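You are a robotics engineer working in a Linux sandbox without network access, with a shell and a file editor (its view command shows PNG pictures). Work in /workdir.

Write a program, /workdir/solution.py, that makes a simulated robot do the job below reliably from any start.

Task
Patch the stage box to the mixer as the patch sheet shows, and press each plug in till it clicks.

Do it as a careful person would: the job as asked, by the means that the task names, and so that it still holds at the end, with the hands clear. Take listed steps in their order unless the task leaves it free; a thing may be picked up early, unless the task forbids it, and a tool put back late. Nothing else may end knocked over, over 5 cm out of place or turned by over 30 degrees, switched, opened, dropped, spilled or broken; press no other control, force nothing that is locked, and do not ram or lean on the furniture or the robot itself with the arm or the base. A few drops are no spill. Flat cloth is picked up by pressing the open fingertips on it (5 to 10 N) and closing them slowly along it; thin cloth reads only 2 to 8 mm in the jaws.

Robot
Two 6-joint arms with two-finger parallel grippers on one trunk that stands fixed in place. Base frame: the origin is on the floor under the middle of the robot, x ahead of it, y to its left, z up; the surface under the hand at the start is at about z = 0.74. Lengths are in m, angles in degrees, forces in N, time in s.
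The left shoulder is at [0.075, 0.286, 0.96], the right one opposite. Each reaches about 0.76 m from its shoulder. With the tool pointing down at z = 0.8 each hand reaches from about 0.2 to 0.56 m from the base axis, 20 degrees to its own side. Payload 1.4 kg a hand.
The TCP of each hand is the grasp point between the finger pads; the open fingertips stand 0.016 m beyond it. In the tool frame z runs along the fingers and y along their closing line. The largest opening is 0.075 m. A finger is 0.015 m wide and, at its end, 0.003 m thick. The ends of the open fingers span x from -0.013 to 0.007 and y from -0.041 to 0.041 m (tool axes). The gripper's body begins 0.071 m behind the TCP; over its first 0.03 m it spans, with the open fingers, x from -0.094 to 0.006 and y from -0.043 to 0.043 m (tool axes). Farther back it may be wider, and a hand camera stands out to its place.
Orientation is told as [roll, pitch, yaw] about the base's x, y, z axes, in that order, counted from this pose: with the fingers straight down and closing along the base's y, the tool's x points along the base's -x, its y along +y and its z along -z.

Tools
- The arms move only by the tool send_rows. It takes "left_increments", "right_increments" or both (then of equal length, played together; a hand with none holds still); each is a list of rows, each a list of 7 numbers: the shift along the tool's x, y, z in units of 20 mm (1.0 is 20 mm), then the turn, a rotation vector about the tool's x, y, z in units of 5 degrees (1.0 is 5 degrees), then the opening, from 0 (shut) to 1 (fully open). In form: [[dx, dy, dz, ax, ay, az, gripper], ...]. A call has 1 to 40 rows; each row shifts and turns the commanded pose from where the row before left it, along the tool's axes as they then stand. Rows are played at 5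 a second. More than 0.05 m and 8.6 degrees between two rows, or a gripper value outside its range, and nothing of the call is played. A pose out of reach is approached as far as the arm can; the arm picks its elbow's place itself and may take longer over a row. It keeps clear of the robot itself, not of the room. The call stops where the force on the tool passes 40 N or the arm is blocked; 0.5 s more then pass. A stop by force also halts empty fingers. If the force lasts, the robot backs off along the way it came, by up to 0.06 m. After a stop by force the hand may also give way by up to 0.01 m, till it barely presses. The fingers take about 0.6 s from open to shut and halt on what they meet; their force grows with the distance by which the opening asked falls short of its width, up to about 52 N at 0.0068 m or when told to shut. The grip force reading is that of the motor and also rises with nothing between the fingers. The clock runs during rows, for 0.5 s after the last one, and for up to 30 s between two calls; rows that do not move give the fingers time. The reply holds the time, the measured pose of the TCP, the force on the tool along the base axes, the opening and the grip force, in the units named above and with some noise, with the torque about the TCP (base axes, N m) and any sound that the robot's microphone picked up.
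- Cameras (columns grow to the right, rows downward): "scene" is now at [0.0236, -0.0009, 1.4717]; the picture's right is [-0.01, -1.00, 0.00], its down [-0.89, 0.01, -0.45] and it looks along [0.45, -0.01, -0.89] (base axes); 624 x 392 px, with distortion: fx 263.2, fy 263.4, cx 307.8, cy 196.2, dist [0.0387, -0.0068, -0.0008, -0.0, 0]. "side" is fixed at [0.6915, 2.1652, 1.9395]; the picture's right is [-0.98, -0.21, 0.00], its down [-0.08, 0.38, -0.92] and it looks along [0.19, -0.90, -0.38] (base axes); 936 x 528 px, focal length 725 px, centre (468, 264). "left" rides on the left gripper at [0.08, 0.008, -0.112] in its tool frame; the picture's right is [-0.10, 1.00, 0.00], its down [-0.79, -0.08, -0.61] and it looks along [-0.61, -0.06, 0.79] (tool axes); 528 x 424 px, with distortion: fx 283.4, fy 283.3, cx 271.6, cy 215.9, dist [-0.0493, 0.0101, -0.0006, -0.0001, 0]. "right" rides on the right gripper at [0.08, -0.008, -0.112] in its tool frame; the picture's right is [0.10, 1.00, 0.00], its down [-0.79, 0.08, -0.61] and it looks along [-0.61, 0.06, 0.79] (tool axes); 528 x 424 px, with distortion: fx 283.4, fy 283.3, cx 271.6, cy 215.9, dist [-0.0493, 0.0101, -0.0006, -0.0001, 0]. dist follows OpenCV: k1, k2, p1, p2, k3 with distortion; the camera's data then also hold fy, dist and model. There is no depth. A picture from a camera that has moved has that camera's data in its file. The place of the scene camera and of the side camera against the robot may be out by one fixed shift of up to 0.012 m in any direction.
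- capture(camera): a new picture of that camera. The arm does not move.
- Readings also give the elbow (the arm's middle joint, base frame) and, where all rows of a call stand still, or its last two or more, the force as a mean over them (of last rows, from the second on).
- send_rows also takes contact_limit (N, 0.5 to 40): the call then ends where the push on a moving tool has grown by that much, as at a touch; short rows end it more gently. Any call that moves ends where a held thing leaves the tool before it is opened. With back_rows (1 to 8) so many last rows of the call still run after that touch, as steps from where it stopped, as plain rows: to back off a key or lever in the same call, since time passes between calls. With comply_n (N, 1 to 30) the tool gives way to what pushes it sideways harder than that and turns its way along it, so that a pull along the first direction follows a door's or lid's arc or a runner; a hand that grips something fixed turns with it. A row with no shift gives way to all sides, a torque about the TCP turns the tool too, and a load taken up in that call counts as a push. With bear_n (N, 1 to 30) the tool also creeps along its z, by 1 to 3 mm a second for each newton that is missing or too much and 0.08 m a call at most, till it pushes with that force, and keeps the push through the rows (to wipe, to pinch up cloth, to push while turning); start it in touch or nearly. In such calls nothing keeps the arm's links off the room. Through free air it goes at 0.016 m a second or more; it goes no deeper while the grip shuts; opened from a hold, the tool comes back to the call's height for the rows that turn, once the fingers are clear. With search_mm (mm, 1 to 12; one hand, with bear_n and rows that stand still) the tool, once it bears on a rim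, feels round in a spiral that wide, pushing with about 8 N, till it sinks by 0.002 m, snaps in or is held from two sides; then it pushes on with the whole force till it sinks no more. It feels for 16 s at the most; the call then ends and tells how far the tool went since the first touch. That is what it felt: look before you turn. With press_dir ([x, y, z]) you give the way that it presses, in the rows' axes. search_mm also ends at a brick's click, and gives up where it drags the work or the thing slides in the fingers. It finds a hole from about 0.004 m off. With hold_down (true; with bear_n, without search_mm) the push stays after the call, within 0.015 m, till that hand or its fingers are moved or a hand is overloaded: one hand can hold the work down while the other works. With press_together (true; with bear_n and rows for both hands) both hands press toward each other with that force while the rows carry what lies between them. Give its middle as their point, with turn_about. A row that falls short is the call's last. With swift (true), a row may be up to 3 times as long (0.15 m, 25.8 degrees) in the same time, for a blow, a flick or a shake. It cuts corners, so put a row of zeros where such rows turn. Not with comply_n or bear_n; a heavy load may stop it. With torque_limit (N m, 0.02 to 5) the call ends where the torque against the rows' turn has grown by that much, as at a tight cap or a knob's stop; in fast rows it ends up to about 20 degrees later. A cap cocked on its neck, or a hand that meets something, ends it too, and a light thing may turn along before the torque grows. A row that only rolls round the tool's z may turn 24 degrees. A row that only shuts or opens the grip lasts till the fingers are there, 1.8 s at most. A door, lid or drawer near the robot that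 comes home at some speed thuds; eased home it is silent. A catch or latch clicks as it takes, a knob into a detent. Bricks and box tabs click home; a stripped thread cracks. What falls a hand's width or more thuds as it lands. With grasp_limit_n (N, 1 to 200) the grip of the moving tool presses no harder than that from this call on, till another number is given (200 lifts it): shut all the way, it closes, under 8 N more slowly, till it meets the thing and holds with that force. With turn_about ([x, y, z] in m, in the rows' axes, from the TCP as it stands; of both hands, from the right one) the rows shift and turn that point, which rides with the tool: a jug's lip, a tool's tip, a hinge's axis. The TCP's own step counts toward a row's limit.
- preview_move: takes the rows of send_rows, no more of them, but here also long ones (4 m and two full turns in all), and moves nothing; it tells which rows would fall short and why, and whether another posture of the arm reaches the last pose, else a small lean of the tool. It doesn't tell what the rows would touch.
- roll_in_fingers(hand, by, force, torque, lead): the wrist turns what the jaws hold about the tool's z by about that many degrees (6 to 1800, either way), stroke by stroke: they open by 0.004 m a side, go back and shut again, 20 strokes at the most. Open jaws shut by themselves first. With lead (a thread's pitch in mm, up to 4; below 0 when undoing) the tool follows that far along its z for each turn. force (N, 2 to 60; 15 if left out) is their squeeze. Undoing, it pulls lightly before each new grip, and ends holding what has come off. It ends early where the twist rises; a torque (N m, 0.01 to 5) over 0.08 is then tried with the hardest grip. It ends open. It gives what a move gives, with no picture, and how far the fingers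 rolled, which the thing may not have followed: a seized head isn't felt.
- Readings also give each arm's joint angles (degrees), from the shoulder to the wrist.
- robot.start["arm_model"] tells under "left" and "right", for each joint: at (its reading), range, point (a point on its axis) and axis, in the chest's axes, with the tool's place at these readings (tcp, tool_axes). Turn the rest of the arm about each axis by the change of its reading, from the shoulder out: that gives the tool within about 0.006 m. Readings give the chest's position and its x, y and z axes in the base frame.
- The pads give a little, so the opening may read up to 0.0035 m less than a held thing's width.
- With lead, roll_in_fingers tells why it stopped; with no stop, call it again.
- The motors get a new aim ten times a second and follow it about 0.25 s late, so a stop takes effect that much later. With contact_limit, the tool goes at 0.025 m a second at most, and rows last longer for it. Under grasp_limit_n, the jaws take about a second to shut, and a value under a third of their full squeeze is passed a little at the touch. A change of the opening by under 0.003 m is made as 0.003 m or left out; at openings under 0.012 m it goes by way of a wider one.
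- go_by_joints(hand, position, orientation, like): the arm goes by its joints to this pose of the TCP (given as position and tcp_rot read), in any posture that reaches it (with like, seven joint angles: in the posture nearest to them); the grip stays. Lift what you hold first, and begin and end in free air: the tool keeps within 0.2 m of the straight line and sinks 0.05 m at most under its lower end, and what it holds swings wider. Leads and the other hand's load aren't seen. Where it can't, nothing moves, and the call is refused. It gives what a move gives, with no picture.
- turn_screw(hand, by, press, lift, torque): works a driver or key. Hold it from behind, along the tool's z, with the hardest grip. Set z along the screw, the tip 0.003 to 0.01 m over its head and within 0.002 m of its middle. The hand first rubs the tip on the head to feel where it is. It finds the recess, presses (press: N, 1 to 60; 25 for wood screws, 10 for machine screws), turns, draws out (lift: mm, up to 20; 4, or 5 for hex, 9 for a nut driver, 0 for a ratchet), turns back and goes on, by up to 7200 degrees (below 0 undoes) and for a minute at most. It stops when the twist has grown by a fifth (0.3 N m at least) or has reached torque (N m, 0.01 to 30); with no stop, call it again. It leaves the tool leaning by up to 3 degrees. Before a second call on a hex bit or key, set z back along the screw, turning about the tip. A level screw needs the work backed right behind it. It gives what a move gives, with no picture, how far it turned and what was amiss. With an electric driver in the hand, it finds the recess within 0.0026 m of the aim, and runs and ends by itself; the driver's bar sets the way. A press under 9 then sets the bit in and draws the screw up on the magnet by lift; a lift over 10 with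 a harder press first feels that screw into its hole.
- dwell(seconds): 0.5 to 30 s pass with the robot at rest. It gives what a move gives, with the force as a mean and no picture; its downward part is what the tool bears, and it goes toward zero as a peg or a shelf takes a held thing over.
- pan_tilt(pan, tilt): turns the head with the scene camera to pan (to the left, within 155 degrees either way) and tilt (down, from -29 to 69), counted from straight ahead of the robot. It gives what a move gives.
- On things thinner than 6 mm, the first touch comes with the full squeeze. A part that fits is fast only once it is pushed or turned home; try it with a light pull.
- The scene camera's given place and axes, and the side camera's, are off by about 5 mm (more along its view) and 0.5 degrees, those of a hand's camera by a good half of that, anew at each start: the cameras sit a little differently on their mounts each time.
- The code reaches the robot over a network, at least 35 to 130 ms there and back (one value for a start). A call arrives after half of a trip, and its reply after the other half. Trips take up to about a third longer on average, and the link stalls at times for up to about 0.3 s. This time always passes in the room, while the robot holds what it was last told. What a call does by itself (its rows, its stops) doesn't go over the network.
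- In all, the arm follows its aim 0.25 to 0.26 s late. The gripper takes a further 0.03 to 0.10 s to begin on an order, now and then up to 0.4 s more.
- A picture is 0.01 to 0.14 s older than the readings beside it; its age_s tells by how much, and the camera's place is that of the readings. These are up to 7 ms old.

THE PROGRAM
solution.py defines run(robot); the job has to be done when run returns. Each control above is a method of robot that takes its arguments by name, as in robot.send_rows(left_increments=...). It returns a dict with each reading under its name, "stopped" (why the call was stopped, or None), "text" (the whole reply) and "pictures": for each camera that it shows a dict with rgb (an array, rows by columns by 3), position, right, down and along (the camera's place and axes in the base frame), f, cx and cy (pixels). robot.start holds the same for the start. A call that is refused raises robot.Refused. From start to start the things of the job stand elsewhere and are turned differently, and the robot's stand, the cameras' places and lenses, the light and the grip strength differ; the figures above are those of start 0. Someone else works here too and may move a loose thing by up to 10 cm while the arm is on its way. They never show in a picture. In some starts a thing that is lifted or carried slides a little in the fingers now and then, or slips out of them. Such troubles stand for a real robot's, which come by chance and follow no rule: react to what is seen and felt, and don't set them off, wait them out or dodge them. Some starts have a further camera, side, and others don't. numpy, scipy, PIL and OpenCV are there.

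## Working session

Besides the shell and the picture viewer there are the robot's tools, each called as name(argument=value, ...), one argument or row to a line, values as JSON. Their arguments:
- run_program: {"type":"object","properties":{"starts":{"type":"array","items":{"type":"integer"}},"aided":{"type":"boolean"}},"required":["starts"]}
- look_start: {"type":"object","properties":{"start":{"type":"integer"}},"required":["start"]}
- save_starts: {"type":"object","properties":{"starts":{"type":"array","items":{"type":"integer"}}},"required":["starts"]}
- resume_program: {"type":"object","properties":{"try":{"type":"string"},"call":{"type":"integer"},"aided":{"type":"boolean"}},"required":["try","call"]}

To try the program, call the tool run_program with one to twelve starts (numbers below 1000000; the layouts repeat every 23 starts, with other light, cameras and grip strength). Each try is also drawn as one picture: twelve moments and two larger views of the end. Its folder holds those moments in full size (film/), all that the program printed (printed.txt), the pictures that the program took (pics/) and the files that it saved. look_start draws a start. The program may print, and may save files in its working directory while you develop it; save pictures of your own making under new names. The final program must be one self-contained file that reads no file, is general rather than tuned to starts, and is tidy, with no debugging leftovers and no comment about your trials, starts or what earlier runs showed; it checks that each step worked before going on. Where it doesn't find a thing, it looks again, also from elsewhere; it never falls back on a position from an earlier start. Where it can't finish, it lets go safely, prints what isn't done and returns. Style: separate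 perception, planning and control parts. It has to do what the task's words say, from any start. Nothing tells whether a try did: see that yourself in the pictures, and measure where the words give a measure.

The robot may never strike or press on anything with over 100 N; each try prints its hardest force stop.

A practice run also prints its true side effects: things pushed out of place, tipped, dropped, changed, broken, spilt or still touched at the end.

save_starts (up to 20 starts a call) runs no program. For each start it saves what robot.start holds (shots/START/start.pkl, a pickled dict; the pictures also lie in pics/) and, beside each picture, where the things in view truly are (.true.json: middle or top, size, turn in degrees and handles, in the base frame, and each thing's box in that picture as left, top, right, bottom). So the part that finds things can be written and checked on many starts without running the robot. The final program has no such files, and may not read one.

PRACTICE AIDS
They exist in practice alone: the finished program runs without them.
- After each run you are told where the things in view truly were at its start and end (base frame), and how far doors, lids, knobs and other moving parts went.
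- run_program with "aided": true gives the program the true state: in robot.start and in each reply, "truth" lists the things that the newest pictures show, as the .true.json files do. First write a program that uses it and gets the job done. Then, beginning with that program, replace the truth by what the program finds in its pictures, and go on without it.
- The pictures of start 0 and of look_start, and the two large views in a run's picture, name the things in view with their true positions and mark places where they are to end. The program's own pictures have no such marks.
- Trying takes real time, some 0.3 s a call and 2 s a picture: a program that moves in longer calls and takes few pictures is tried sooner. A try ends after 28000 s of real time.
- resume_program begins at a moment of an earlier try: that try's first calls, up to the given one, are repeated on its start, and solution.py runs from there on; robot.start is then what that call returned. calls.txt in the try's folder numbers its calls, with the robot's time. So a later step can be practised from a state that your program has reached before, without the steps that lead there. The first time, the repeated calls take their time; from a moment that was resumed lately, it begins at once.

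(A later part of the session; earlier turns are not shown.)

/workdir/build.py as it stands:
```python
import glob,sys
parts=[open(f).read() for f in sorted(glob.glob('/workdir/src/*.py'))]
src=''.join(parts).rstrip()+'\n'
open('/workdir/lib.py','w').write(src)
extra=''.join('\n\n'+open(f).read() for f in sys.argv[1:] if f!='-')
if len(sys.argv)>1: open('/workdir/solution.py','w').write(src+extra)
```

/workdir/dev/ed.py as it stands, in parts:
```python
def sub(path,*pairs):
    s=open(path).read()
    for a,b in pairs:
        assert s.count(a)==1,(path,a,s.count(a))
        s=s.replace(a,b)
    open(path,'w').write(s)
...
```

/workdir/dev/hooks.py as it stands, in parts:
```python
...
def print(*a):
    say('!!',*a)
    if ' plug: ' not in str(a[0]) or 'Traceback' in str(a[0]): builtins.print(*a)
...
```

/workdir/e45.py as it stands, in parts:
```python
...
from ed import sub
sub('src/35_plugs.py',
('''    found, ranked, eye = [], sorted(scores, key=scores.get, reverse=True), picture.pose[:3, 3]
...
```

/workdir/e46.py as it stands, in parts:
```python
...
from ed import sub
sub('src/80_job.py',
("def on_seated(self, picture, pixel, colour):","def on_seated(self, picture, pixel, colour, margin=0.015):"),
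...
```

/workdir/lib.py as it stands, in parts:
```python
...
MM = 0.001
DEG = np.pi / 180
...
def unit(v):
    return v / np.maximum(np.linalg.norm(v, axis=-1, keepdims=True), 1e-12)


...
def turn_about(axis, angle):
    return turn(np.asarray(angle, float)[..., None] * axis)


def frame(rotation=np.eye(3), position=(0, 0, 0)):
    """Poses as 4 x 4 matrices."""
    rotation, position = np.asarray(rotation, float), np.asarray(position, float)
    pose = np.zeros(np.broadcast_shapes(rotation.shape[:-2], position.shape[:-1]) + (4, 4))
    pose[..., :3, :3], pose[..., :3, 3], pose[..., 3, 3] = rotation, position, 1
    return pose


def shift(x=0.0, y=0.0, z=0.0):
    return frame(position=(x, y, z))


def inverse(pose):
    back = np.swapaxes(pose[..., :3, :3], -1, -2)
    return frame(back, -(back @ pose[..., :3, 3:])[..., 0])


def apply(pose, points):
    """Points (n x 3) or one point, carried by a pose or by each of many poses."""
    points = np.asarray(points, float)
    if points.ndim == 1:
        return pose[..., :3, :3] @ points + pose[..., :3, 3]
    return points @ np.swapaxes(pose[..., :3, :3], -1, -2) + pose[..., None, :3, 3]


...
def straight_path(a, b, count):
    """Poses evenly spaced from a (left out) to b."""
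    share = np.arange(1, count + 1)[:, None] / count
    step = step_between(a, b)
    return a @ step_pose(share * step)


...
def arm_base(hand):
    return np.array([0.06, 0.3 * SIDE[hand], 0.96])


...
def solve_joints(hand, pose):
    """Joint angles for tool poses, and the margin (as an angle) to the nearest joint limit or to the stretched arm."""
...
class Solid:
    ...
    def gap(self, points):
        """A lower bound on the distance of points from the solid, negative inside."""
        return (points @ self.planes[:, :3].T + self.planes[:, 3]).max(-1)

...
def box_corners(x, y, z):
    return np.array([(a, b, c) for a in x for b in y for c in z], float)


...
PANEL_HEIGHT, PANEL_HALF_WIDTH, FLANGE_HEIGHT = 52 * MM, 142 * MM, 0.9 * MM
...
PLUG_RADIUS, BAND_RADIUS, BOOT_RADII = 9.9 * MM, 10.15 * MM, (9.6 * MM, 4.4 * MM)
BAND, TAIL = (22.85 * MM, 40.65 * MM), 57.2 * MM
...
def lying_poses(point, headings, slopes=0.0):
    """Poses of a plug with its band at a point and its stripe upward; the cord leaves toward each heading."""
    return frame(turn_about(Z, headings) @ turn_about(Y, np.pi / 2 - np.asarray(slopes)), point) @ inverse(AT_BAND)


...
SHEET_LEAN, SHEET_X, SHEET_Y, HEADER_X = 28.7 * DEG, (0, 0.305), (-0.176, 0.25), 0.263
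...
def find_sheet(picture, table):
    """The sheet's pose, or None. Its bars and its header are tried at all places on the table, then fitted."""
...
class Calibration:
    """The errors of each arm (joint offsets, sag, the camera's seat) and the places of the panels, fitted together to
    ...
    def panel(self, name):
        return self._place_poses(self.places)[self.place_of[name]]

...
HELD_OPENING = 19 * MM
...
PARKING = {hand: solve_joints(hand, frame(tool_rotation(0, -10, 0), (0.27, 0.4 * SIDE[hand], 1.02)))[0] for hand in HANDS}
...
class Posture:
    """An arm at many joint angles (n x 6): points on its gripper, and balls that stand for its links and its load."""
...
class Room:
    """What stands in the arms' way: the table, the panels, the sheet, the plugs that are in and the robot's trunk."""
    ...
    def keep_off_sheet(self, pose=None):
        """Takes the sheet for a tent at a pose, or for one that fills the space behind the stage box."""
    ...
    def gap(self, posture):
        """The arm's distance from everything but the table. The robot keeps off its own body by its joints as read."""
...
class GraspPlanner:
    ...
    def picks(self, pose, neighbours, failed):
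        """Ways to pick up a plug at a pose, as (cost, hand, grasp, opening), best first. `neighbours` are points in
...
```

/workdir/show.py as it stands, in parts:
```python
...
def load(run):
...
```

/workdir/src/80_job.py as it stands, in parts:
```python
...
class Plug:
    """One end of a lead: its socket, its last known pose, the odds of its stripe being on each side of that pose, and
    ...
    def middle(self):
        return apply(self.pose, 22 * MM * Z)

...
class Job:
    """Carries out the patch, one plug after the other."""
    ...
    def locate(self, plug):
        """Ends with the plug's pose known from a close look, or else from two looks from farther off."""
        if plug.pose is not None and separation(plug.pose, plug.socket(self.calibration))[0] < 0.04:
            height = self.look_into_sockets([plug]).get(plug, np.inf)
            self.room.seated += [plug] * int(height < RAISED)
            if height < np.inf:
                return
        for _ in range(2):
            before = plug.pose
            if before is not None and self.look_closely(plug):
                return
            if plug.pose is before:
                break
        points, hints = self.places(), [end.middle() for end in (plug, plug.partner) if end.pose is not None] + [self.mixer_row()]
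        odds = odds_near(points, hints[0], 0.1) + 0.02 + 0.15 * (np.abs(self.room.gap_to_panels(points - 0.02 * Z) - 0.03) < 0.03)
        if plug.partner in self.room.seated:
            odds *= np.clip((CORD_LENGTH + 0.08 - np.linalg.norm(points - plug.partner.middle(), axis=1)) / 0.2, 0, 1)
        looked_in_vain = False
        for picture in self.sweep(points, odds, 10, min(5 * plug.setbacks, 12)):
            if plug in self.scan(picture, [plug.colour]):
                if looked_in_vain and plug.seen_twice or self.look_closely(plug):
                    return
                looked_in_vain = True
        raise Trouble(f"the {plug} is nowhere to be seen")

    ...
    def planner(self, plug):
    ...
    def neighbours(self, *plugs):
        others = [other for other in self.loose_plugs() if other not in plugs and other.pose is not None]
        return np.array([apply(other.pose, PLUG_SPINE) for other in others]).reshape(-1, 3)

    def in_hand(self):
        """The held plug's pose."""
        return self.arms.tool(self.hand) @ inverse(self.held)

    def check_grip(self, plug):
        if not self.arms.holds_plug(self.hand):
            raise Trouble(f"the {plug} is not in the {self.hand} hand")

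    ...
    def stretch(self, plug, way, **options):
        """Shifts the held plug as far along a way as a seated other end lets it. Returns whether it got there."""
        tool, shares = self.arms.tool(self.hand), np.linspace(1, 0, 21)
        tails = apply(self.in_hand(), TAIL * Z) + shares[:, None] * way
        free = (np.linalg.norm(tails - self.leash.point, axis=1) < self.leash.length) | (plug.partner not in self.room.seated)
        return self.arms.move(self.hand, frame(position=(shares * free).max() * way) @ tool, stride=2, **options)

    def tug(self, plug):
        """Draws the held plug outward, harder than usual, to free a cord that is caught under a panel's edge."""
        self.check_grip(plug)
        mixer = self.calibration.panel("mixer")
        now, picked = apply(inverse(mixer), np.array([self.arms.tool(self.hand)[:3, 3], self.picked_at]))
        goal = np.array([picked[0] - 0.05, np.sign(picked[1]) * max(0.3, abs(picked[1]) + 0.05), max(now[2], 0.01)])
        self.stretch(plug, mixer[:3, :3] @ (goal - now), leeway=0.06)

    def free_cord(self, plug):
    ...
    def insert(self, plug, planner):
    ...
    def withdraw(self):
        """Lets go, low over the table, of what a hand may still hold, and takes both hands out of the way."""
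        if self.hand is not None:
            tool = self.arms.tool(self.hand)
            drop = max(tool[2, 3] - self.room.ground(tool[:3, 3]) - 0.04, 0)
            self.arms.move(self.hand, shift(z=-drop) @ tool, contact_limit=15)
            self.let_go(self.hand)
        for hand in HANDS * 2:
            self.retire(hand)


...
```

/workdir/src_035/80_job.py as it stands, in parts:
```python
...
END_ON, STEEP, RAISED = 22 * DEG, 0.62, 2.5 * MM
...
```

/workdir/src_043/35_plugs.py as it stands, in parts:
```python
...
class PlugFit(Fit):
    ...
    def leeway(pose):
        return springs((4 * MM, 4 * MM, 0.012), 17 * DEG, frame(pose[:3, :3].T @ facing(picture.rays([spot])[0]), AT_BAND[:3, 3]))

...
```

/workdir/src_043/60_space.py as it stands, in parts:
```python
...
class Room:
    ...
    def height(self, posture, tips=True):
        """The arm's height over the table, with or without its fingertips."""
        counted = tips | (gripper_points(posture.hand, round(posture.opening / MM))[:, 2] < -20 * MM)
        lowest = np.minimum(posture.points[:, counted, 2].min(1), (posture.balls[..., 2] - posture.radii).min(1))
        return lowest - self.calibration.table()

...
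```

View /workdir/v/a.png

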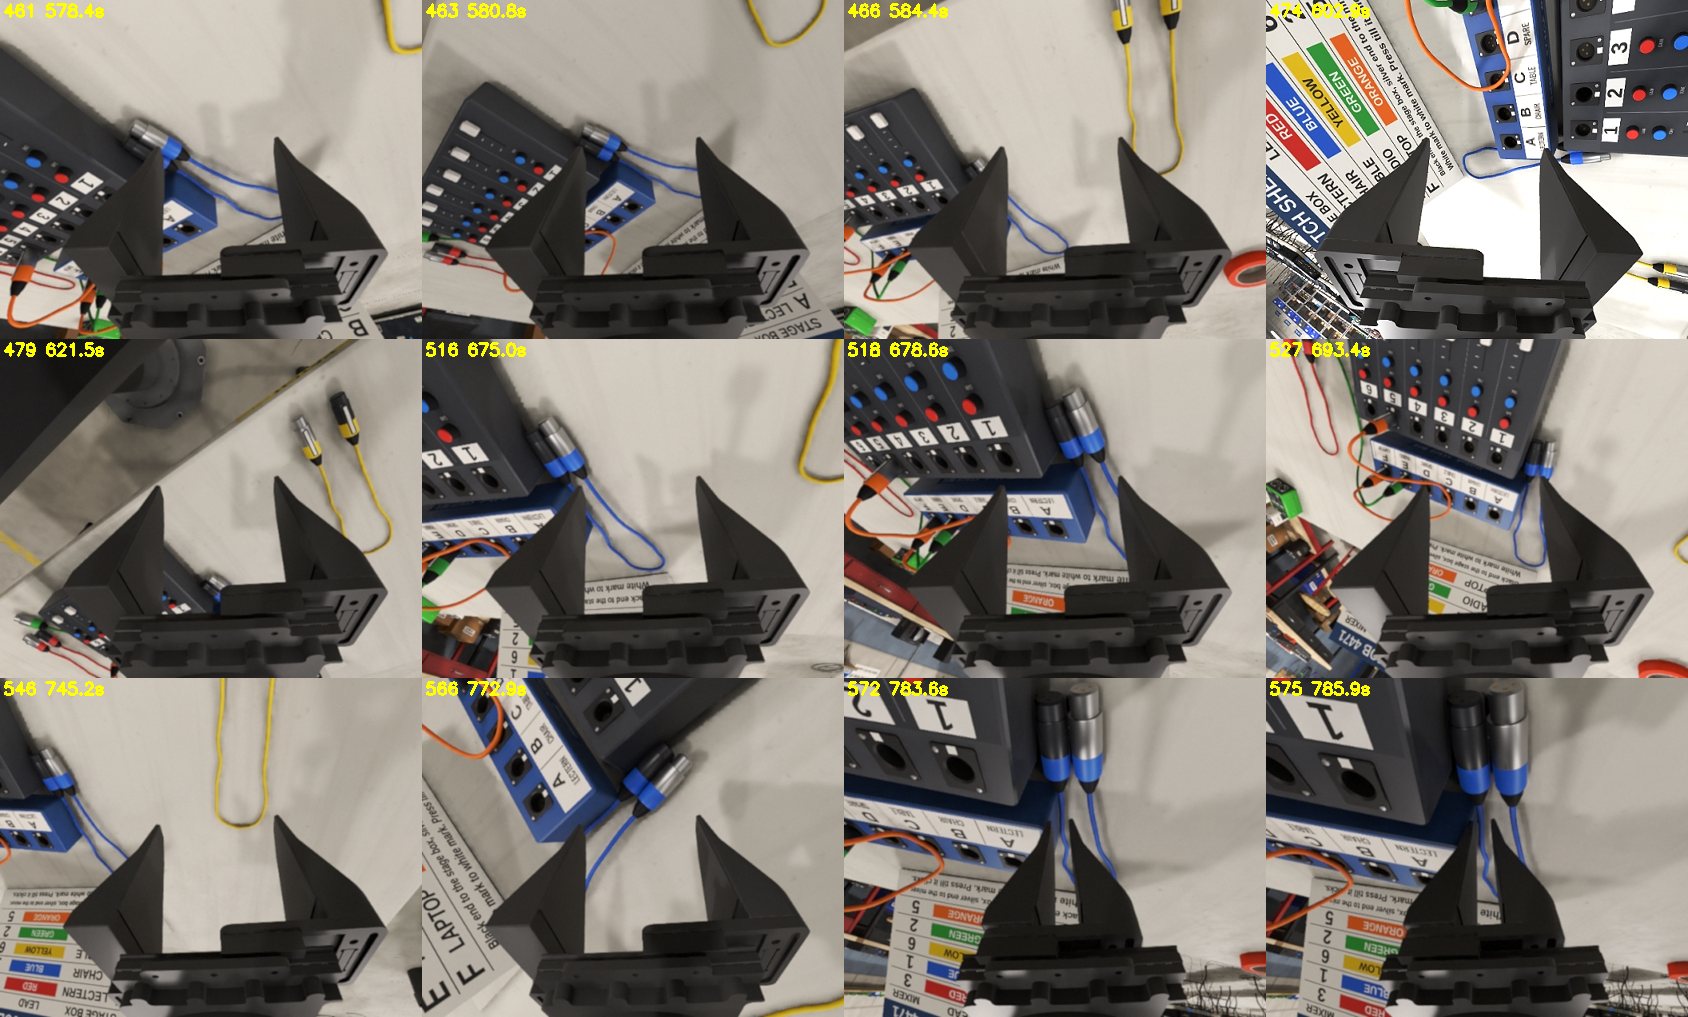

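```bash
cd /workdir && cat > e47.py <<'EOF'
import sys; sys.path.insert(0,'dev')
from ed import sub
sub('src/80_job.py',
("int(height < RAISED)","int(height < RAISED / 2)"),
('''        """Shifts the held plug as far along a way as a seated other end lets it. Returns whether it got there."""
        tool, shares = self.arms.tool(self.hand), np.linspace(1, 0, 21)
        tails = apply(self.in_hand(), TAIL * Z) + shares[:, None] * way
        free = (np.linalg.norm(tails - self.leash.point, axis=1) < self.leash.length) | (plug.partner not in self.room.seated)
        return self.arms.move(self.hand, frame(position=(shares * free).max() * way) @ tool, stride=2, **options)
''','''        """Shifts the held plug as far along a way as the room and a seated other end let it. Returns whether it got there."""
        tools = frame(position=np.linspace(0, 1, 21)[:, None] * way) @ self.arms.tool(self.hand)
        tails = apply(tools @ inverse(self.held), TAIL * Z)
        free = (np.linalg.norm(tails - self.leash.point, axis=1) < self.leash.length) | (plug.partner not in self.room.seated)
        gaps = self.room.gap(Posture(self.hand, solve_joints(self.hand, tools)[0], HELD_OPENING))
        clear = np.cumprod(gaps > min(gaps[0] - 5 * MM, 0.015))
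        return self.arms.move(self.hand, tools[(np.arange(len(tools)) * free * clear).max()], stride=2, **options)
'''),
('''        """Draws the held plug outward, harder than usual, to free a cord that is caught under a panel's edge."""
        self.check_grip(plug)
        mixer = self.calibration.panel("mixer")
''','''        """Draws the held plug outward, harder than usual, to free a cord that is caught under a panel's edge. One that
        comes from the stage box and does not yield is drawn out from behind the box's corner as well."""
        self.check_grip(plug)
        mixer, box = (self.calibration.panel(name) for name in ("mixer", "stage box"))
'''),
('''        self.stretch(plug, mixer[:3, :3] @ (goal - now), leeway=0.06)
''','''        if not self.stretch(plug, mixer[:3, :3] @ (goal - now), leeway=0.06) and plug.partner in self.room.seated:
            self.stretch(plug, (0.1 - apply(inverse(box), self.arms.tool(self.hand)[:3, 3])[0]) * box[:3, 0], leeway=0.025)
            self.stretch(plug, box[:3, :3] @ (0.04, 0.15 * np.sign(picked[1]), 0), leeway=0.06)
'''))
EOF
python3 e47.py && python3 build.py && cat > t97.py <<'EOF'
from show import *
np.set_printoptions(precision=3,suppress=True,linewidth=200)
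import glob
for d in sorted(glob.glob('runs/042_*'))[:6]:
    L,pic,d=load(d[5:]);table=L['panels']['mixer'][2,3]-PANEL_HEIGHT
    cal=Calibration();cal.__dict__.update(L['cal'])
    job=Job.__new__(Job);job.calibration=cal;job.room=Room(cal);job.plugs=[]
    sheet=next(s for s in (find_sheet(pic(n),table) for n in range(11,16)) if s is not None);job.room.keep_off_sheet(sheet)
    for c,a,b in (('red','A','3'),('blue','B','1'),('yellow','C','6'),('green','E','2'),('orange','F','5')):
        e=[Plug(c,'female',a),Plug(c,'male',b)];e[0].partner,e[1].partner=e[::-1];job.plugs+=e
    job.room.seated+= [q for q in job.plugs if q.kind=='female' or q.colour in('red','orange')]
    box=cal.panel('stage box');print(d,box[:3,3],'sheet',apply(inverse(box)@sheet,box_corners(SHEET_X,SHEET_Y,[0]))[:2].ravel())
    for side,b in ((1,job.plugs[5]),(-1,job.plugs[7])):
        b.pose=box@lying_poses(np.array([-.01,side*.235,-PANEL_HEIGHT+PLUG_RADIUS]),-side*80*DEG)
        pl=job.planner(b);c,h,g,o=pl.picks(b.pose,job.neighbours(b),[])[0]
        class A:
            t=shift(z=.06)@b.pose@g;n=0
            def tool(s,h): return s.t
            def holds_plug(s,h): return True
            def move(s,h,goal,**k):
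                path=straight_path(s.t,goal,20);m=solve_joints(h,path)[1];r=np.cumprod(m>0).astype(bool)
                print('   move',apply(inverse(box),goal[:3,3]),r.mean(),k);s.n+=1
                s.t=path[r][-1] if s.n>1 else path[5];return False
        job.arms=A();job.hand,job.held,job.picked_at=h,g,b.middle();print(' ',side,h,apply(inverse(box),job.arms.t[:3,3]),job.arms.t[:3,2])
        job.tug(b)
EOF
python3 t97.py
```

```text
runs/042_start113 [ 0.55  -0.06   0.795] sheet [ 0.149 -0.264 -0.052  0.122  0.162 -0.054]
  1 left [-0.015  0.262  0.027] [ 0.073 -0.4   -0.914]
   move [-0.056  0.3    0.027] 1.0 {'stride': 2, 'leeway': 0.06}
   move [0.1   0.273 0.027] 0.55 {'stride': 2, 'leeway': 0.025}
   move [0.073 0.385 0.027] 0.2 {'stride': 2, 'leeway': 0.06}
  -1 right [-0.015 -0.262  0.027] [ 0.069  0.401 -0.914]
   move [-0.068 -0.306  0.027] 1.0 {'stride': 2, 'leeway': 0.06}
   move [ 0.1   -0.275  0.027] 0.5 {'stride': 2, 'leeway': 0.025}
   move [ 0.075 -0.425  0.027] 0.0 {'stride': 2, 'leeway': 0.06}
Traceback (most recent call last):
  File "/workdir/t97.py", line 25, in <module>
    job.tug(b)
    ~~~~~~~^^^
  File "/workdir/lib.py", line 2399, in tug
    self.stretch(plug, box[:3, :3] @ (0.04, 0.15 * np.sign(picked[1]), 0), leeway=0.06)
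    ~~~~~~~~~~~~^^^^^^^^^^^^^^^^^^^^^^^^^^^^^^^^^^^^^^^^^^^^^^^^^^^^^^^^^^^^^^^^^^^^^^^
  File "/workdir/lib.py", line 2388, in stretch
    return self.arms.move(self.hand, tools[(np.arange(len(tools)) * free * clear).max()], stride=2, **options)
           ~~~~~~~~~~~~~~^^^^^^^^^^^^^^^^^^^^^^^^^^^^^^^^^^^^^^^^^^^^^^^^^^^^^^^^^^^^^^^^^^^^^^^^^^^^^^^^^^^^^
  File "/workdir/t97.py", line 23, in move
    s.t=path[r][-1] if s.n>1 else path[5];return False
        ~~~~~~~^^^^
IndexError: index -1 is out of bounds for axis 0 with size 0
```

```bash
cd /workdir && sed -n 150,247p src/60_space.py; grep -n "def straight_path" -A8 src/10_geometry.py; grep -n "def solve_joints" -A6 src/*.py
```

```text
def plan_route(room, hand, start, goal, opening, other, grasp=None, leash=None):
    """Joint angles to pass through on the way to the goal, clear of the room and of the other arm's posture."""
    def measures(joints):
        posture = Posture(hand, joints, opening, grasp)
        gap = np.minimum(np.minimum(room.gap(posture), room.height(posture)), posture.gap_to_arm(other))
        overreach = np.zeros(len(gap))
        if leash is not None:
            tails = apply(posture.tool @ inverse(grasp), TAIL * Z)
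            overreach = np.maximum(np.linalg.norm(tails - leash.point, axis=-1) - leash.length + 0.01, 0)
        return gap, room.depth_in_cords(posture), overreach

    def raised(pose, height):
        """The pose lifted to a height, and pointed outward as far as the arm needs to get there."""
        across = unit(np.cross(pose[:3, 3] - arm_base(hand), Z))
        poses = frame(turn_about(across, np.arange(0, 50, 8) * DEG) @ pose[:3, :3], pose[:3, 3] + max(height - pose[2, 3], 0.02) * Z)
        return poses[np.argmax(solve_joints(hand, poses)[1] > 5 * DEG)]

    end_gaps, _, end_overreach = measures(np.array([start, goal]))
    first, last = forward(hand, start), forward(hand, goal)
    middle, table = forward(hand, (start + goal) / 2), room.calibration.table()
    drawn_back = first @ shift(z=-0.06), last @ shift(z=-0.06)
    options = [[], drawn_back[:1], drawn_back[1:]]
    for height in table + np.array([0.15, 0.22, 0.29]):
        options += [[raised(first, height)], [raised(last, height)], [raised(middle, height)],
                    [raised(first, height), raised(last, height)]]
    random, plain = np.random.default_rng(0), len(options)
    for poses in [[middle], [first, last], drawn_back[:1], drawn_back, [first], [first, middle, last]] * 20:
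        options.append([frame(position=random.normal((0, 0.03 * SIDE[hand], 0.05), 0.05)) @ pose
                        @ frame(turn(random.normal(0, 0.2, 3))) for pose in poses])
    best, least = None, np.inf
    for number, vias in enumerate(options):
        if number >= plain and least < np.inf and not best[1]:
            break
        joints, margins = solve_joints(hand, np.array(vias).reshape(-1, 4, 4))
        corners = [start, *joints, goal]
        length = np.linalg.norm(np.diff(corners, axis=0), axis=1).sum()
        if (margins < 3 * DEG).any() or length > least:
            continue
        path = np.vstack([joint_line(a, b, 5 * DEG) for a, b in zip(corners, corners[1:])])
        gap, depth, overreach = measures(path)
        tools = forward(hand, path)
        allowed = np.min([max(end_gap, -5 * MM) + 0.15 * separation(end, tools)[0] - 2 * MM
                          for end, end_gap in zip((first, last), end_gaps)] + [np.full(len(path), 0.025)], 0)
        stretch = max(overreach.max() - end_overreach.max(), 0)
        crowding = np.maximum(allowed - gap, 0).max()
        sideways = np.linalg.norm(np.diff(np.vstack([first[:2, 3], tools[:, :2, 3]]), axis=0), axis=1)
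        cost = length + depth @ (1.5 + 400 * sideways) + 60 * stretch + 200 * crowding
        if (gap > np.minimum(allowed, 6 * MM)).all() and cost < least:
            best, least = (corners[1:], crowding > 5 * MM or stretch > 0.02), cost
    if best is None:
        raise Trouble(f"no free way for the {hand} arm")
    return best[0]


def plan_giving_way(room, hand, tool, lag, other, random):
    """Joint angles at which a hand is turned far the way that a cord has pulled it, so that the cord can slide off."""
    wish = 0.02 * unit(lag[0]), 55 * DEG * unit(unit(lag[1]) + random.normal(0, 0.3, 3))
    changes = random.normal(0, 1, (2, 500, 3)) * random.uniform(0, 1, (500, 1))
    poses = frame(turn(wish[1] + 0.5 * changes[1]) @ tool[:3, :3], tool[:3, 3] + wish[0] + 0.03 * changes[0])
    joints, margins = solve_joints(hand, poses)
    posture = Posture(hand, joints, LEAVING_OPENING)
    gap = np.minimum(np.minimum(room.gap(posture), room.height(posture)), posture.gap_to_arm(other))
    return joints[np.argmin(np.linalg.norm(changes, axis=(0, 2)) + 9 * ramp(gap, 0.015, 0.005) + 9 * ramp(margins, 8 * DEG, 3 * DEG))]


GAZE = unit(np.array([-0.33, 0, 0.94]))


def camera_views(hand, target, distance, rotations):
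    """Tool poses, one for each rotation, that show a point above the fingers in the hand's picture."""
    return frame(rotations, target - rotations @ CAMERA_MOUNT[hand][:3, 3] - distance * (rotations @ GAZE))


def plan_view(room, hand, target, distance, rotation, other):
    """Joint angles for a look at a point, as near as may be to the wished distance and tool rotation."""
    random, count = np.random.default_rng(0), 1200
    turns = random.normal(0, 1, (count, 3)) * np.linspace(0, 0.5, count)[:, None]
    swings, farther = random.uniform((-2, 0), (2, 1), (count, 2)).T * (np.arange(count) % [[2], [3]] > 0)
    rotations = turn_about(Z, swings) @ rotation @ turn(turns)
    tools = camera_views(hand, target, (distance + 0.12 * farther ** 2)[:, None], rotations)
    joints, margins = solve_joints(hand, tools)
    costs = (np.linalg.norm(rotations @ GAZE - rotation @ GAZE, axis=1) + 0.3 * separation(frame(rotation), tools)[1]
             + 0.6 * farther ** 2 + ramp(margins, 15 * DEG, 4 * DEG))
    costs += behind_panels(room.calibration.panels(), apply(tools, CAMERA_MOUNT[hand][:3, 3]), target, 5 * MM)
    best, least = None, np.inf
    for batch in np.array_split([k for k in np.argsort(costs) if margins[k] > 6 * DEG], 8):
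        if len(batch) and costs[batch[0]] < least:
            posture = Posture(hand, joints[batch], FULL_OPENING)
            gap = np.minimum(np.minimum(room.gap(posture), room.height(posture)), posture.gap_to_arm(other))
            totals = np.where(gap > 0.02, costs[batch] + 15 * room.depth_in_cords(posture), np.inf)
            if totals.min() < least:
                best, least = joints[batch[totals.argmin()]], totals.min()
    if best is None:
        raise Trouble(f"the {hand} hand cannot look there")
    return best


63:def straight_path(a, b, count):
64-    """Poses evenly spaced from a (left out) to b."""
65-    share = np.arange(1, count + 1)[:, None] / count
66-    step = step_between(a, b)
67-    return a @ step_pose(share * step)
68-
69-
70-def facing(direction):
71-    """A rotation whose z axis is the given direction."""
src/10_geometry.py:112:def solve_joints(hand, pose):
src/10_geometry.py-113-    """Joint angles for tool poses, and the margin (as an angle) to the nearest joint limit or to the stretched arm."""
src/10_geometry.py-114-    side = SIDE[hand]
src/10_geometry.py-115-    wrist = pose[..., :3, 3] - pose[..., :3, :3] @ TCP_FROM_WRIST - arm_base(hand)
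src/10_geometry.py-116-    swing = np.arctan2(wrist[..., 1], wrist[..., 0])
src/10_geometry.py-117-    cos, sin = np.cos(swing)[..., None], np.sin(swing)[..., None]
src/10_geometry.py-118-    out = cos * pose[..., 0, :3] + sin * pose[..., 1, :3]
```

```bash
cd /workdir && cat > e48.py <<'EOF'
import sys; sys.path.insert(0,'dev')
from ed import sub
sub('src/60_space.py',
('''def plan_route(''','''def within_reach(hand, pose):
    """A pose of the tool, pointed outward as far as the arm needs to get there."""
    across = unit(np.cross(pose[:3, 3] - arm_base(hand), Z))
    poses = frame(turn_about(across, np.arange(0, 50, 8) * DEG) @ pose[:3, :3], pose[:3, 3])
    return poses[np.argmax(solve_joints(hand, poses)[1] > 5 * DEG)]


def plan_route('''),
('''        """The pose lifted to a height, and pointed outward as far as the arm needs to get there."""
        across = unit(np.cross(pose[:3, 3] - arm_base(hand), Z))
        poses = frame(turn_about(across, np.arange(0, 50, 8) * DEG) @ pose[:3, :3], pose[:3, 3] + max(height - pose[2, 3], 0.02) * Z)
        return poses[np.argmax(solve_joints(hand, poses)[1] > 5 * DEG)]
''','''        return within_reach(hand, shift(z=max(height - pose[2, 3], 0.02)) @ pose)
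'''))
sub('src/80_job.py',
('''        tools = frame(position=np.linspace(0, 1, 21)[:, None] * way) @ self.arms.tool(self.hand)
''','''        tool = self.arms.tool(self.hand)
        tools = np.array([tool, *straight_path(tool, within_reach(self.hand, frame(position=way) @ tool), 20)])
'''),
('''        gaps = self.room.gap(Posture(self.hand, solve_joints(self.hand, tools)[0], HELD_OPENING))
''','''        posture = Posture(self.hand, solve_joints(self.hand, tools)[0], HELD_OPENING)
        gaps = np.minimum(self.room.gap(posture), self.room.height(posture))
'''))
EOF
python3 e48.py && python3 build.py && sed -i 's/s.t=path\[r\]\[-1\] if s.n>1/s.t=([s.t]+list(path[r]))[-1] if s.n>1/' t97.py && python3 t97.py | sed "s/{'stride.*//"
```

```text
runs/042_start113 [ 0.55  -0.06   0.795] sheet [ 0.149 -0.264 -0.052  0.122  0.162 -0.054]
  1 left [-0.015  0.262  0.027] [ 0.073 -0.4   -0.914]
   move [-0.056  0.3    0.027] 1.0 
   move [0.1   0.273 0.027] 1.0 
   move [0.126 0.37  0.027] 1.0 
  -1 right [-0.015 -0.262  0.027] [ 0.069  0.401 -0.914]
   move [-0.068 -0.306  0.027] 1.0 
   move [ 0.1   -0.275  0.027] 1.0 
   move [ 0.134 -0.402  0.027] 1.0 
runs/042_start114 [0.505 0.006 0.792] sheet [ 0.059 -0.145 -0.054  0.2    0.257 -0.051]
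  1 left [-0.015  0.262  0.027] [ 0.084 -0.398 -0.914]
   move [-0.061  0.295  0.027] 1.0 
   move [0.1   0.272 0.027] 1.0 
   move [0.126 0.369 0.027] 1.0 
  -1 right [-0.015 -0.263  0.026] [ 0.081  0.568 -0.819]
   move [-0.063 -0.309  0.026] 1.0 
   move [ 0.1   -0.277  0.026] 1.0 
   move [ 0.134 -0.405  0.026] 1.0 
runs/042_start115 [ 0.503 -0.132  0.795] sheet [ 0.081 -0.05  -0.053  0.178  0.365 -0.051]
  1 left [-0.015  0.263  0.026] [ 0.13  -0.559 -0.819]
   move [-0.061  0.303  0.026] 1.0 
   move [0.1   0.275 0.026] 1.0 
   move [0.126 0.373 0.026] 1.0 
  -1 right [-0.015 -0.262  0.026] [ 0.049  0.404 -0.914]
   move [-0.062 -0.297  0.026] 1.0 
   move [ 0.1   -0.272  0.026] 1.0 
   move [ 0.134 -0.4    0.026] 1.0 
runs/042_start119 [ 0.485 -0.122  0.792] sheet [ 0.209 -0.246 -0.053  0.198  0.18  -0.053]
  1 left [-0.015  0.262  0.027] [ 0.028 -0.406 -0.914]
   move [-0.065  0.298  0.027] 1.0 
   move [0.1   0.273 0.027] 1.0 
   move [0.126 0.37  0.027] 1.0 
  -1 right [-0.015 -0.262  0.027] [ 0.112  0.391 -0.914]
   move [-0.058 -0.303  0.027] 1.0 
   move [ 0.1   -0.274  0.027] 1.0 
   move [ 0.134 -0.401  0.027] 1.0 
runs/042_start120 [ 0.547 -0.175  0.794] sheet [ 0.05  -0.308 -0.053  0.18   0.098 -0.052]
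  1 left [-0.015  0.262  0.026] [ 0.057 -0.403 -0.914]
   move [-0.063  0.308  0.026] 1.0 
   move [0.1   0.276 0.026] 1.0 
   move [0.126 0.373 0.026] 1.0 
  -1 right [-0.015 -0.263  0.026] [ 0.119  0.561 -0.819]
   move [-0.061 -0.295  0.026] 1.0 
   move [ 0.055 -0.273  0.026] 1.0 
   move [ 0.057 -0.28   0.026] 1.0 
runs/042_start122 [ 0.58  -0.172  0.791] sheet [ 0.069 -0.078 -0.053  0.165  0.337 -0.049]
  1 left [-0.015  0.263  0.026] [ 0.094 -0.566 -0.819]
   move [-0.063  0.297  0.026] 1.0 
   move [0.1   0.273 0.026] 1.0 
   move [0.126 0.371 0.026] 1.0 
  -1 right [-0.017 -0.262  0.029] [ 0.277  0.362 -0.89 ]
   move [-0.06  -0.303  0.029] 1.0 
   move [ 0.1   -0.274  0.029] 1.0 
   move [ 0.134 -0.402  0.029] 1.0 
```

```bash
cd /workdir && python3 - <<'EOF'
import sys; sys.path.insert(0,'dev')
from ed import sub
sub('src/80_job.py',("solve_joints(self.hand, tools)[0], HELD_OPENING)","solve_joints(self.hand, tools)[0], HELD_OPENING, self.held)"),("min(gaps[0] - 5 * MM, 0.015)","min(gaps[0] - 5 * MM, 8 * MM)"))
EOF
python3 build.py; python3 t97.py | grep -c "move.*1.0 "; grep -A2 "> tug" runs/0{3,4}*/log.txt | cut -c1-150 | sed 's/runs.//; s/.log.txt//' | head -120
```

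```text
36
032_start61:  > tug yellow male plug call1006 t1256 cpu100
032_start61-   follow lag [  7.9  -9.2 -16.7] F [-4.9  2.8 -1.1]
032_start61-> hand_over yellow male plug call1012 t1263 cpu100
--
032_start61:  > tug yellow male plug call1043 t1300 cpu103
032_start61-> hand_over yellow male plug call1044 t1301 cpu103
032_start61- next_hand_over R32 b19 f15 at [380. 114. 934.] gap 5
--
032_start61: > tug blue male plug call1130 t1406 cpu112
032_start61-!! blue male plug: the blue male plug is not in the left hand
032_start61-> recover blue male plug call1134 t1412 cpu112
--
032_start66: > tug yellow male plug call944 t1149 cpu87
032_start66-!! yellow male plug: the yellow male plug is not in the left hand
032_start66-> recover yellow male plug call947 t1153 cpu87
--
032_start73: > tug green female plug call89 t157 cpu30
032_start73- pic21 right fit green female share 0.96 n74 sc4.0 fr0.29 st1 [ 0.2  0.3  0.4  0.4 -0.1 -0.5] 
032_start73- study_grasp right R36 b100 f14 w18.5
--
034_start85:  > tug green male plug call1391 t1730 cpu136
034_start85-   follow lag [ 34.2  23.  -39.9] F [11.7  1.4 -6.8]
034_start85-> put_down green male plug call1400 t1740 cpu136
--
034_start85:  > tug green female plug call1735 t2200 cpu175
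034_start85-> put_down green female plug call1737 t2203 cpu175
034_start85- follow FAILED lag [33.6  0.   6.   1.9 -9.1 -0.9] right miss [ -18.2  -24.4 -116.3    9.6   -3.2   -8.3] goal [ 313.5 -196.4
--
034_start85:  > tug green female plug call1763 t2233 cpu176
034_start85-> put_down green female plug call1764 t2234 cpu176
034_start85- follow FAILED lag [ 46.1  -5.4  19.8  -1.6 -10.5  -0.9] right miss [   4.9 -104.2  -30.1   10.1    3.8    4.6] goal [ 284.3 
--
034_start85:  > tug green female plug call1791 t2264 cpu177
034_start85-> put_down green female plug call1792 t2265 cpu177
034_start85- follow FAILED lag [18.6  7.9 16.8  1.6 -4.8 -0.1] right miss [-34.5 -37.3 -45.8  38.1  17.1 -11.6] goal [ 350.  -202.9  802.
--
035_start100:  > tug red male plug call854 t1007 cpu85
035_start100-   follow lag [ 3.   8.4 -3.4] F [ 2.9 -0.2  0.6]
035_start100-> hand_over red male plug call862 t1016 cpu86
--
035_start104:  > tug orange male plug call522 t664 cpu57
035_start104-> hand_over orange male plug call530 t673 cpu57
035_start104- next_hand_over R34 b32 f-15 at [ 344. -131.  961.] gap 7
--
035_start88: > tug red male plug call850 t1022 cpu85
035_start88-!! red male plug: the red male plug is not in the right hand
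035_start88-> recover red male plug call851 t1023 cpu85
--
035_start89: > tug orange male plug call487 t650 cpu74
035_start89- pic79 left fit orange male share 0.95 n56 sc1.4 fr0.36 st1 [-2.1  1.7 -5.5  1.6  1.8  1.5] 
035_start89- study_grasp left N16 b117 f-31 w18.6
--
035_start96: > tug green female plug call84 t131 cpu28
035_start96- pic18 right fit green female share 0.95 n74 sc3.9 fr0.25 st1 [-0.2 -0.4  0.  -0.3  0.2 -0.5] 
035_start96- study_grasp right R36 b100 f14 w18.4
--
040_start124: > tug orange female plug call322 t406 cpu41
040_start124-!! orange female plug: the orange female plug is not in the left hand
040_start124-> recover orange female plug call324 t409 cpu41
--
040_start124: > tug yellow male plug call993 t1202 cpu88
040_start124-!! yellow male plug: the yellow male plug is not in the left hand
040_start124-> recover yellow male plug call995 t1205 cpu88
--
040_start127: > tug orange female plug call314 t409 cpu38
040_start127-!! orange female plug: the orange female plug is not in the left hand
040_start127-> recover orange female plug call316 t411 cpu38
--
041_start93: > tug orange female plug call328 t433 cpu41
041_start93-!! orange female plug: the orange female plug is not in the left hand
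041_start93-> recover orange female plug call328 t433 cpu41
--
042_start119: > tug green female plug call81 t130 cpu26
042_start119- pic18 right fit green female share 0.93 n72 sc3.9 fr0.28 st1 [-0.4  0.5  0.2  0.5 -0.1 -0.1] 
042_start119- study_grasp right R36 b100 f14 w18.2
--
042_start129: > tug orange female plug call287 t365 cpu41
042_start129-!! orange female plug: the orange female plug is not in the left hand
042_start129-> recover orange female plug call287 t365 cpu41
--
042_start147: > tug blue male plug call1053 t1371 cpu113
042_start147-  #1056 right {} t1375 F [-13.1 -19.6  10.9] w 0.0186   []
042_start147-  follow FAILED lag [ 23.7 -93.9  -2.8 -12.2  -0.8 -16.9] right miss [  17.5 -229.2  -44.6   12.2    1.7   -1.6] goal [494.9
```

```bash
cd /workdir && python3 build.py - && grep -n -i "trial\|\brun \|\bstart [0-9]\|earlier\|debug\|todo\|open(\|pickle\|print(" solution.py | cut -c1-170; grep -n "^ *#" solution.py | grep -v "====" | cut -c1-170; awk 'length>130{print FILENAME": "FNR": "length}' solution.py | wc -l; sed -n '/def stretch/,/def free_cord/p' solution.py
```

```text
963:    trials = [(score, fit_pose(picture, edges, guess, leeway(guess), (6, 4, 3, 2))) for height in (0.03, 0.055, 0.08, 0.105)
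965:    for score, trial in sorted(trials, key=lambda pair: -pair[0] - pair[1].count / 8)[:4]:
966:        if trial.count > 18 and not (best and best.share > 0.85):
967:            fit = fit_plug(picture, colour, kind, trial.pose, leeway(trial.pose), least_score=least_score)
987:    """The shift along a line of sight that takes a point to where earlier lines (point, ray) cross it; None if none does."""
1884:        """Goes along closely spaced joint angles, checking after each stride of rows while a plug is held or they run low.
2684:                print(f"{plug}: {trouble}")
2729:            print(f"{plug}: not home in its socket")
2759:            print(f"Given up: {trouble}")
2762:        print("Not done:", "; ".join(undone) or "no lead is patched")
2764:        print("All leads are patched as the sheet shows.")
46:# Geometry and kinematics
256:# Perception: pictures and edge fitting
505:# Perception: the mixer and the stage box
507:# A panel's frame lies in its top, in the middle of its row of sockets: z up, the white marks toward -x.
647:# Perception: the plugs
649:# A plug's frame lies on its axis where the nose meets the body: z toward the cord, the white stripe toward -x.
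864:# A plug as one picture shows it in its socket: how far its band is from home, and that offset's information matrix.
1007:# Perception: the patch sheet
1009:# The sheet's frame lies on its lower edge, below the colour bars: x up the sheet, y to the reader's left.
1081:# Perception: where the hands truly are
1168:# Planning: free space and routes
1182:# The point to which a held plug's cord leads, and how far from there the plug's tail may be taken.
1419:# Planning: grasps, hand-overs and insertions
1421:# A grasp is the tool's pose in the plug's frame. A plug goes in from a grasp of its rear with the camera facing the
1422:# stripe. Two hands fit on one plug only if one has its rear and the other its front, so they take turns at the ends.
1788:# Control
1939:# The job
2012:    # ---- getting about
2097:    # ---- the panels
2160:    # ---- the sheet
2191:    # ---- finding plugs
2313:    # ---- handling a plug
2503:    # ---- plugging in
2641:    # ---- the whole job
17
    def stretch(self, plug, way, **options):
        """Shifts the held plug as far along a way as the room and a seated other end let it. Returns whether it got there."""
        tool = self.arms.tool(self.hand)
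        tools = np.array([tool, *straight_path(tool, within_reach(self.hand, frame(position=way) @ tool), 20)])
        tails = apply(tools @ inverse(self.held), TAIL * Z)
        free = (np.linalg.norm(tails - self.leash.point, axis=1) < self.leash.length) | (plug.partner not in self.room.seated)
        posture = Posture(self.hand, solve_joints(self.hand, tools)[0], HELD_OPENING, self.held)
        gaps = np.minimum(self.room.gap(posture), self.room.height(posture))
        clear = np.cumprod(gaps > min(gaps[0] - 5 * MM, 8 * MM))
        return self.arms.move(self.hand, tools[(np.arange(len(tools)) * free * clear).max()], stride=2, **options)

    def tug(self, plug):
        """Draws the held plug outward, harder than usual, to free a cord that is caught under a panel's edge. One that
        comes from the stage box and does not yield is drawn out from behind the box's corner as well."""
        self.check_grip(plug)
        mixer, box = (self.calibration.panel(name) for name in ("mixer", "stage box"))
        now, picked = apply(inverse(mixer), np.array([self.arms.tool(self.hand)[:3, 3], self.picked_at]))
        goal = np.array([picked[0] - 0.05, np.sign(picked[1]) * max(0.3, abs(picked[1]) + 0.05), max(now[2], 0.01)])
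        if not self.stretch(plug, mixer[:3, :3] @ (goal - now), leeway=0.06) and plug.partner in self.room.seated:
            self.stretch(plug, (0.1 - apply(inverse(box), self.arms.tool(self.hand)[:3, 3])[0]) * box[:3, 0], leeway=0.025)
            self.stretch(plug, box[:3, :3] @ (0.04, 0.15 * np.sign(picked[1]), 0), leeway=0.06)

    def free_cord(self, plug):
```

```bash
cd /workdir && python3 - <<'EOF'
import sys; sys.path.insert(0,'dev')
from ed import sub
sub('src/35_plugs.py',
('''    trials = [(score''','''    drafts = [(score'''),
("for score, trial in sorted(trials,","for _, draft in sorted(drafts,"),
("if trial.count > 18","if draft.count > 18"),
("trial.pose, leeway(trial.pose)","draft.pose, leeway(draft.pose)"))
EOF
python3 build.py - && python3 t96.py && python3 t97.py | grep -c "move.*1.0 " && rm -rf src_044 && cp -r src src_044 && python3 - <<'EOF'
from show import *
L,pic,d=load('042_start147')
cal=Calibration();cal.__dict__.update(L['cal']);room=Room(cal);room.keep_off_sheet()
print(len(plan_route(room,'left',PARKING['left'],pic(143).read,.075,Posture('right',PARKING['right'],.075))))
EOF
```

```text
[<lib.Plug object at 0x7f5f0abbe2c0>]
16.392480698639172 left False [-8.71  7.15 -2.14] 0.024
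False 0.01751580915512505
True
36
1
```

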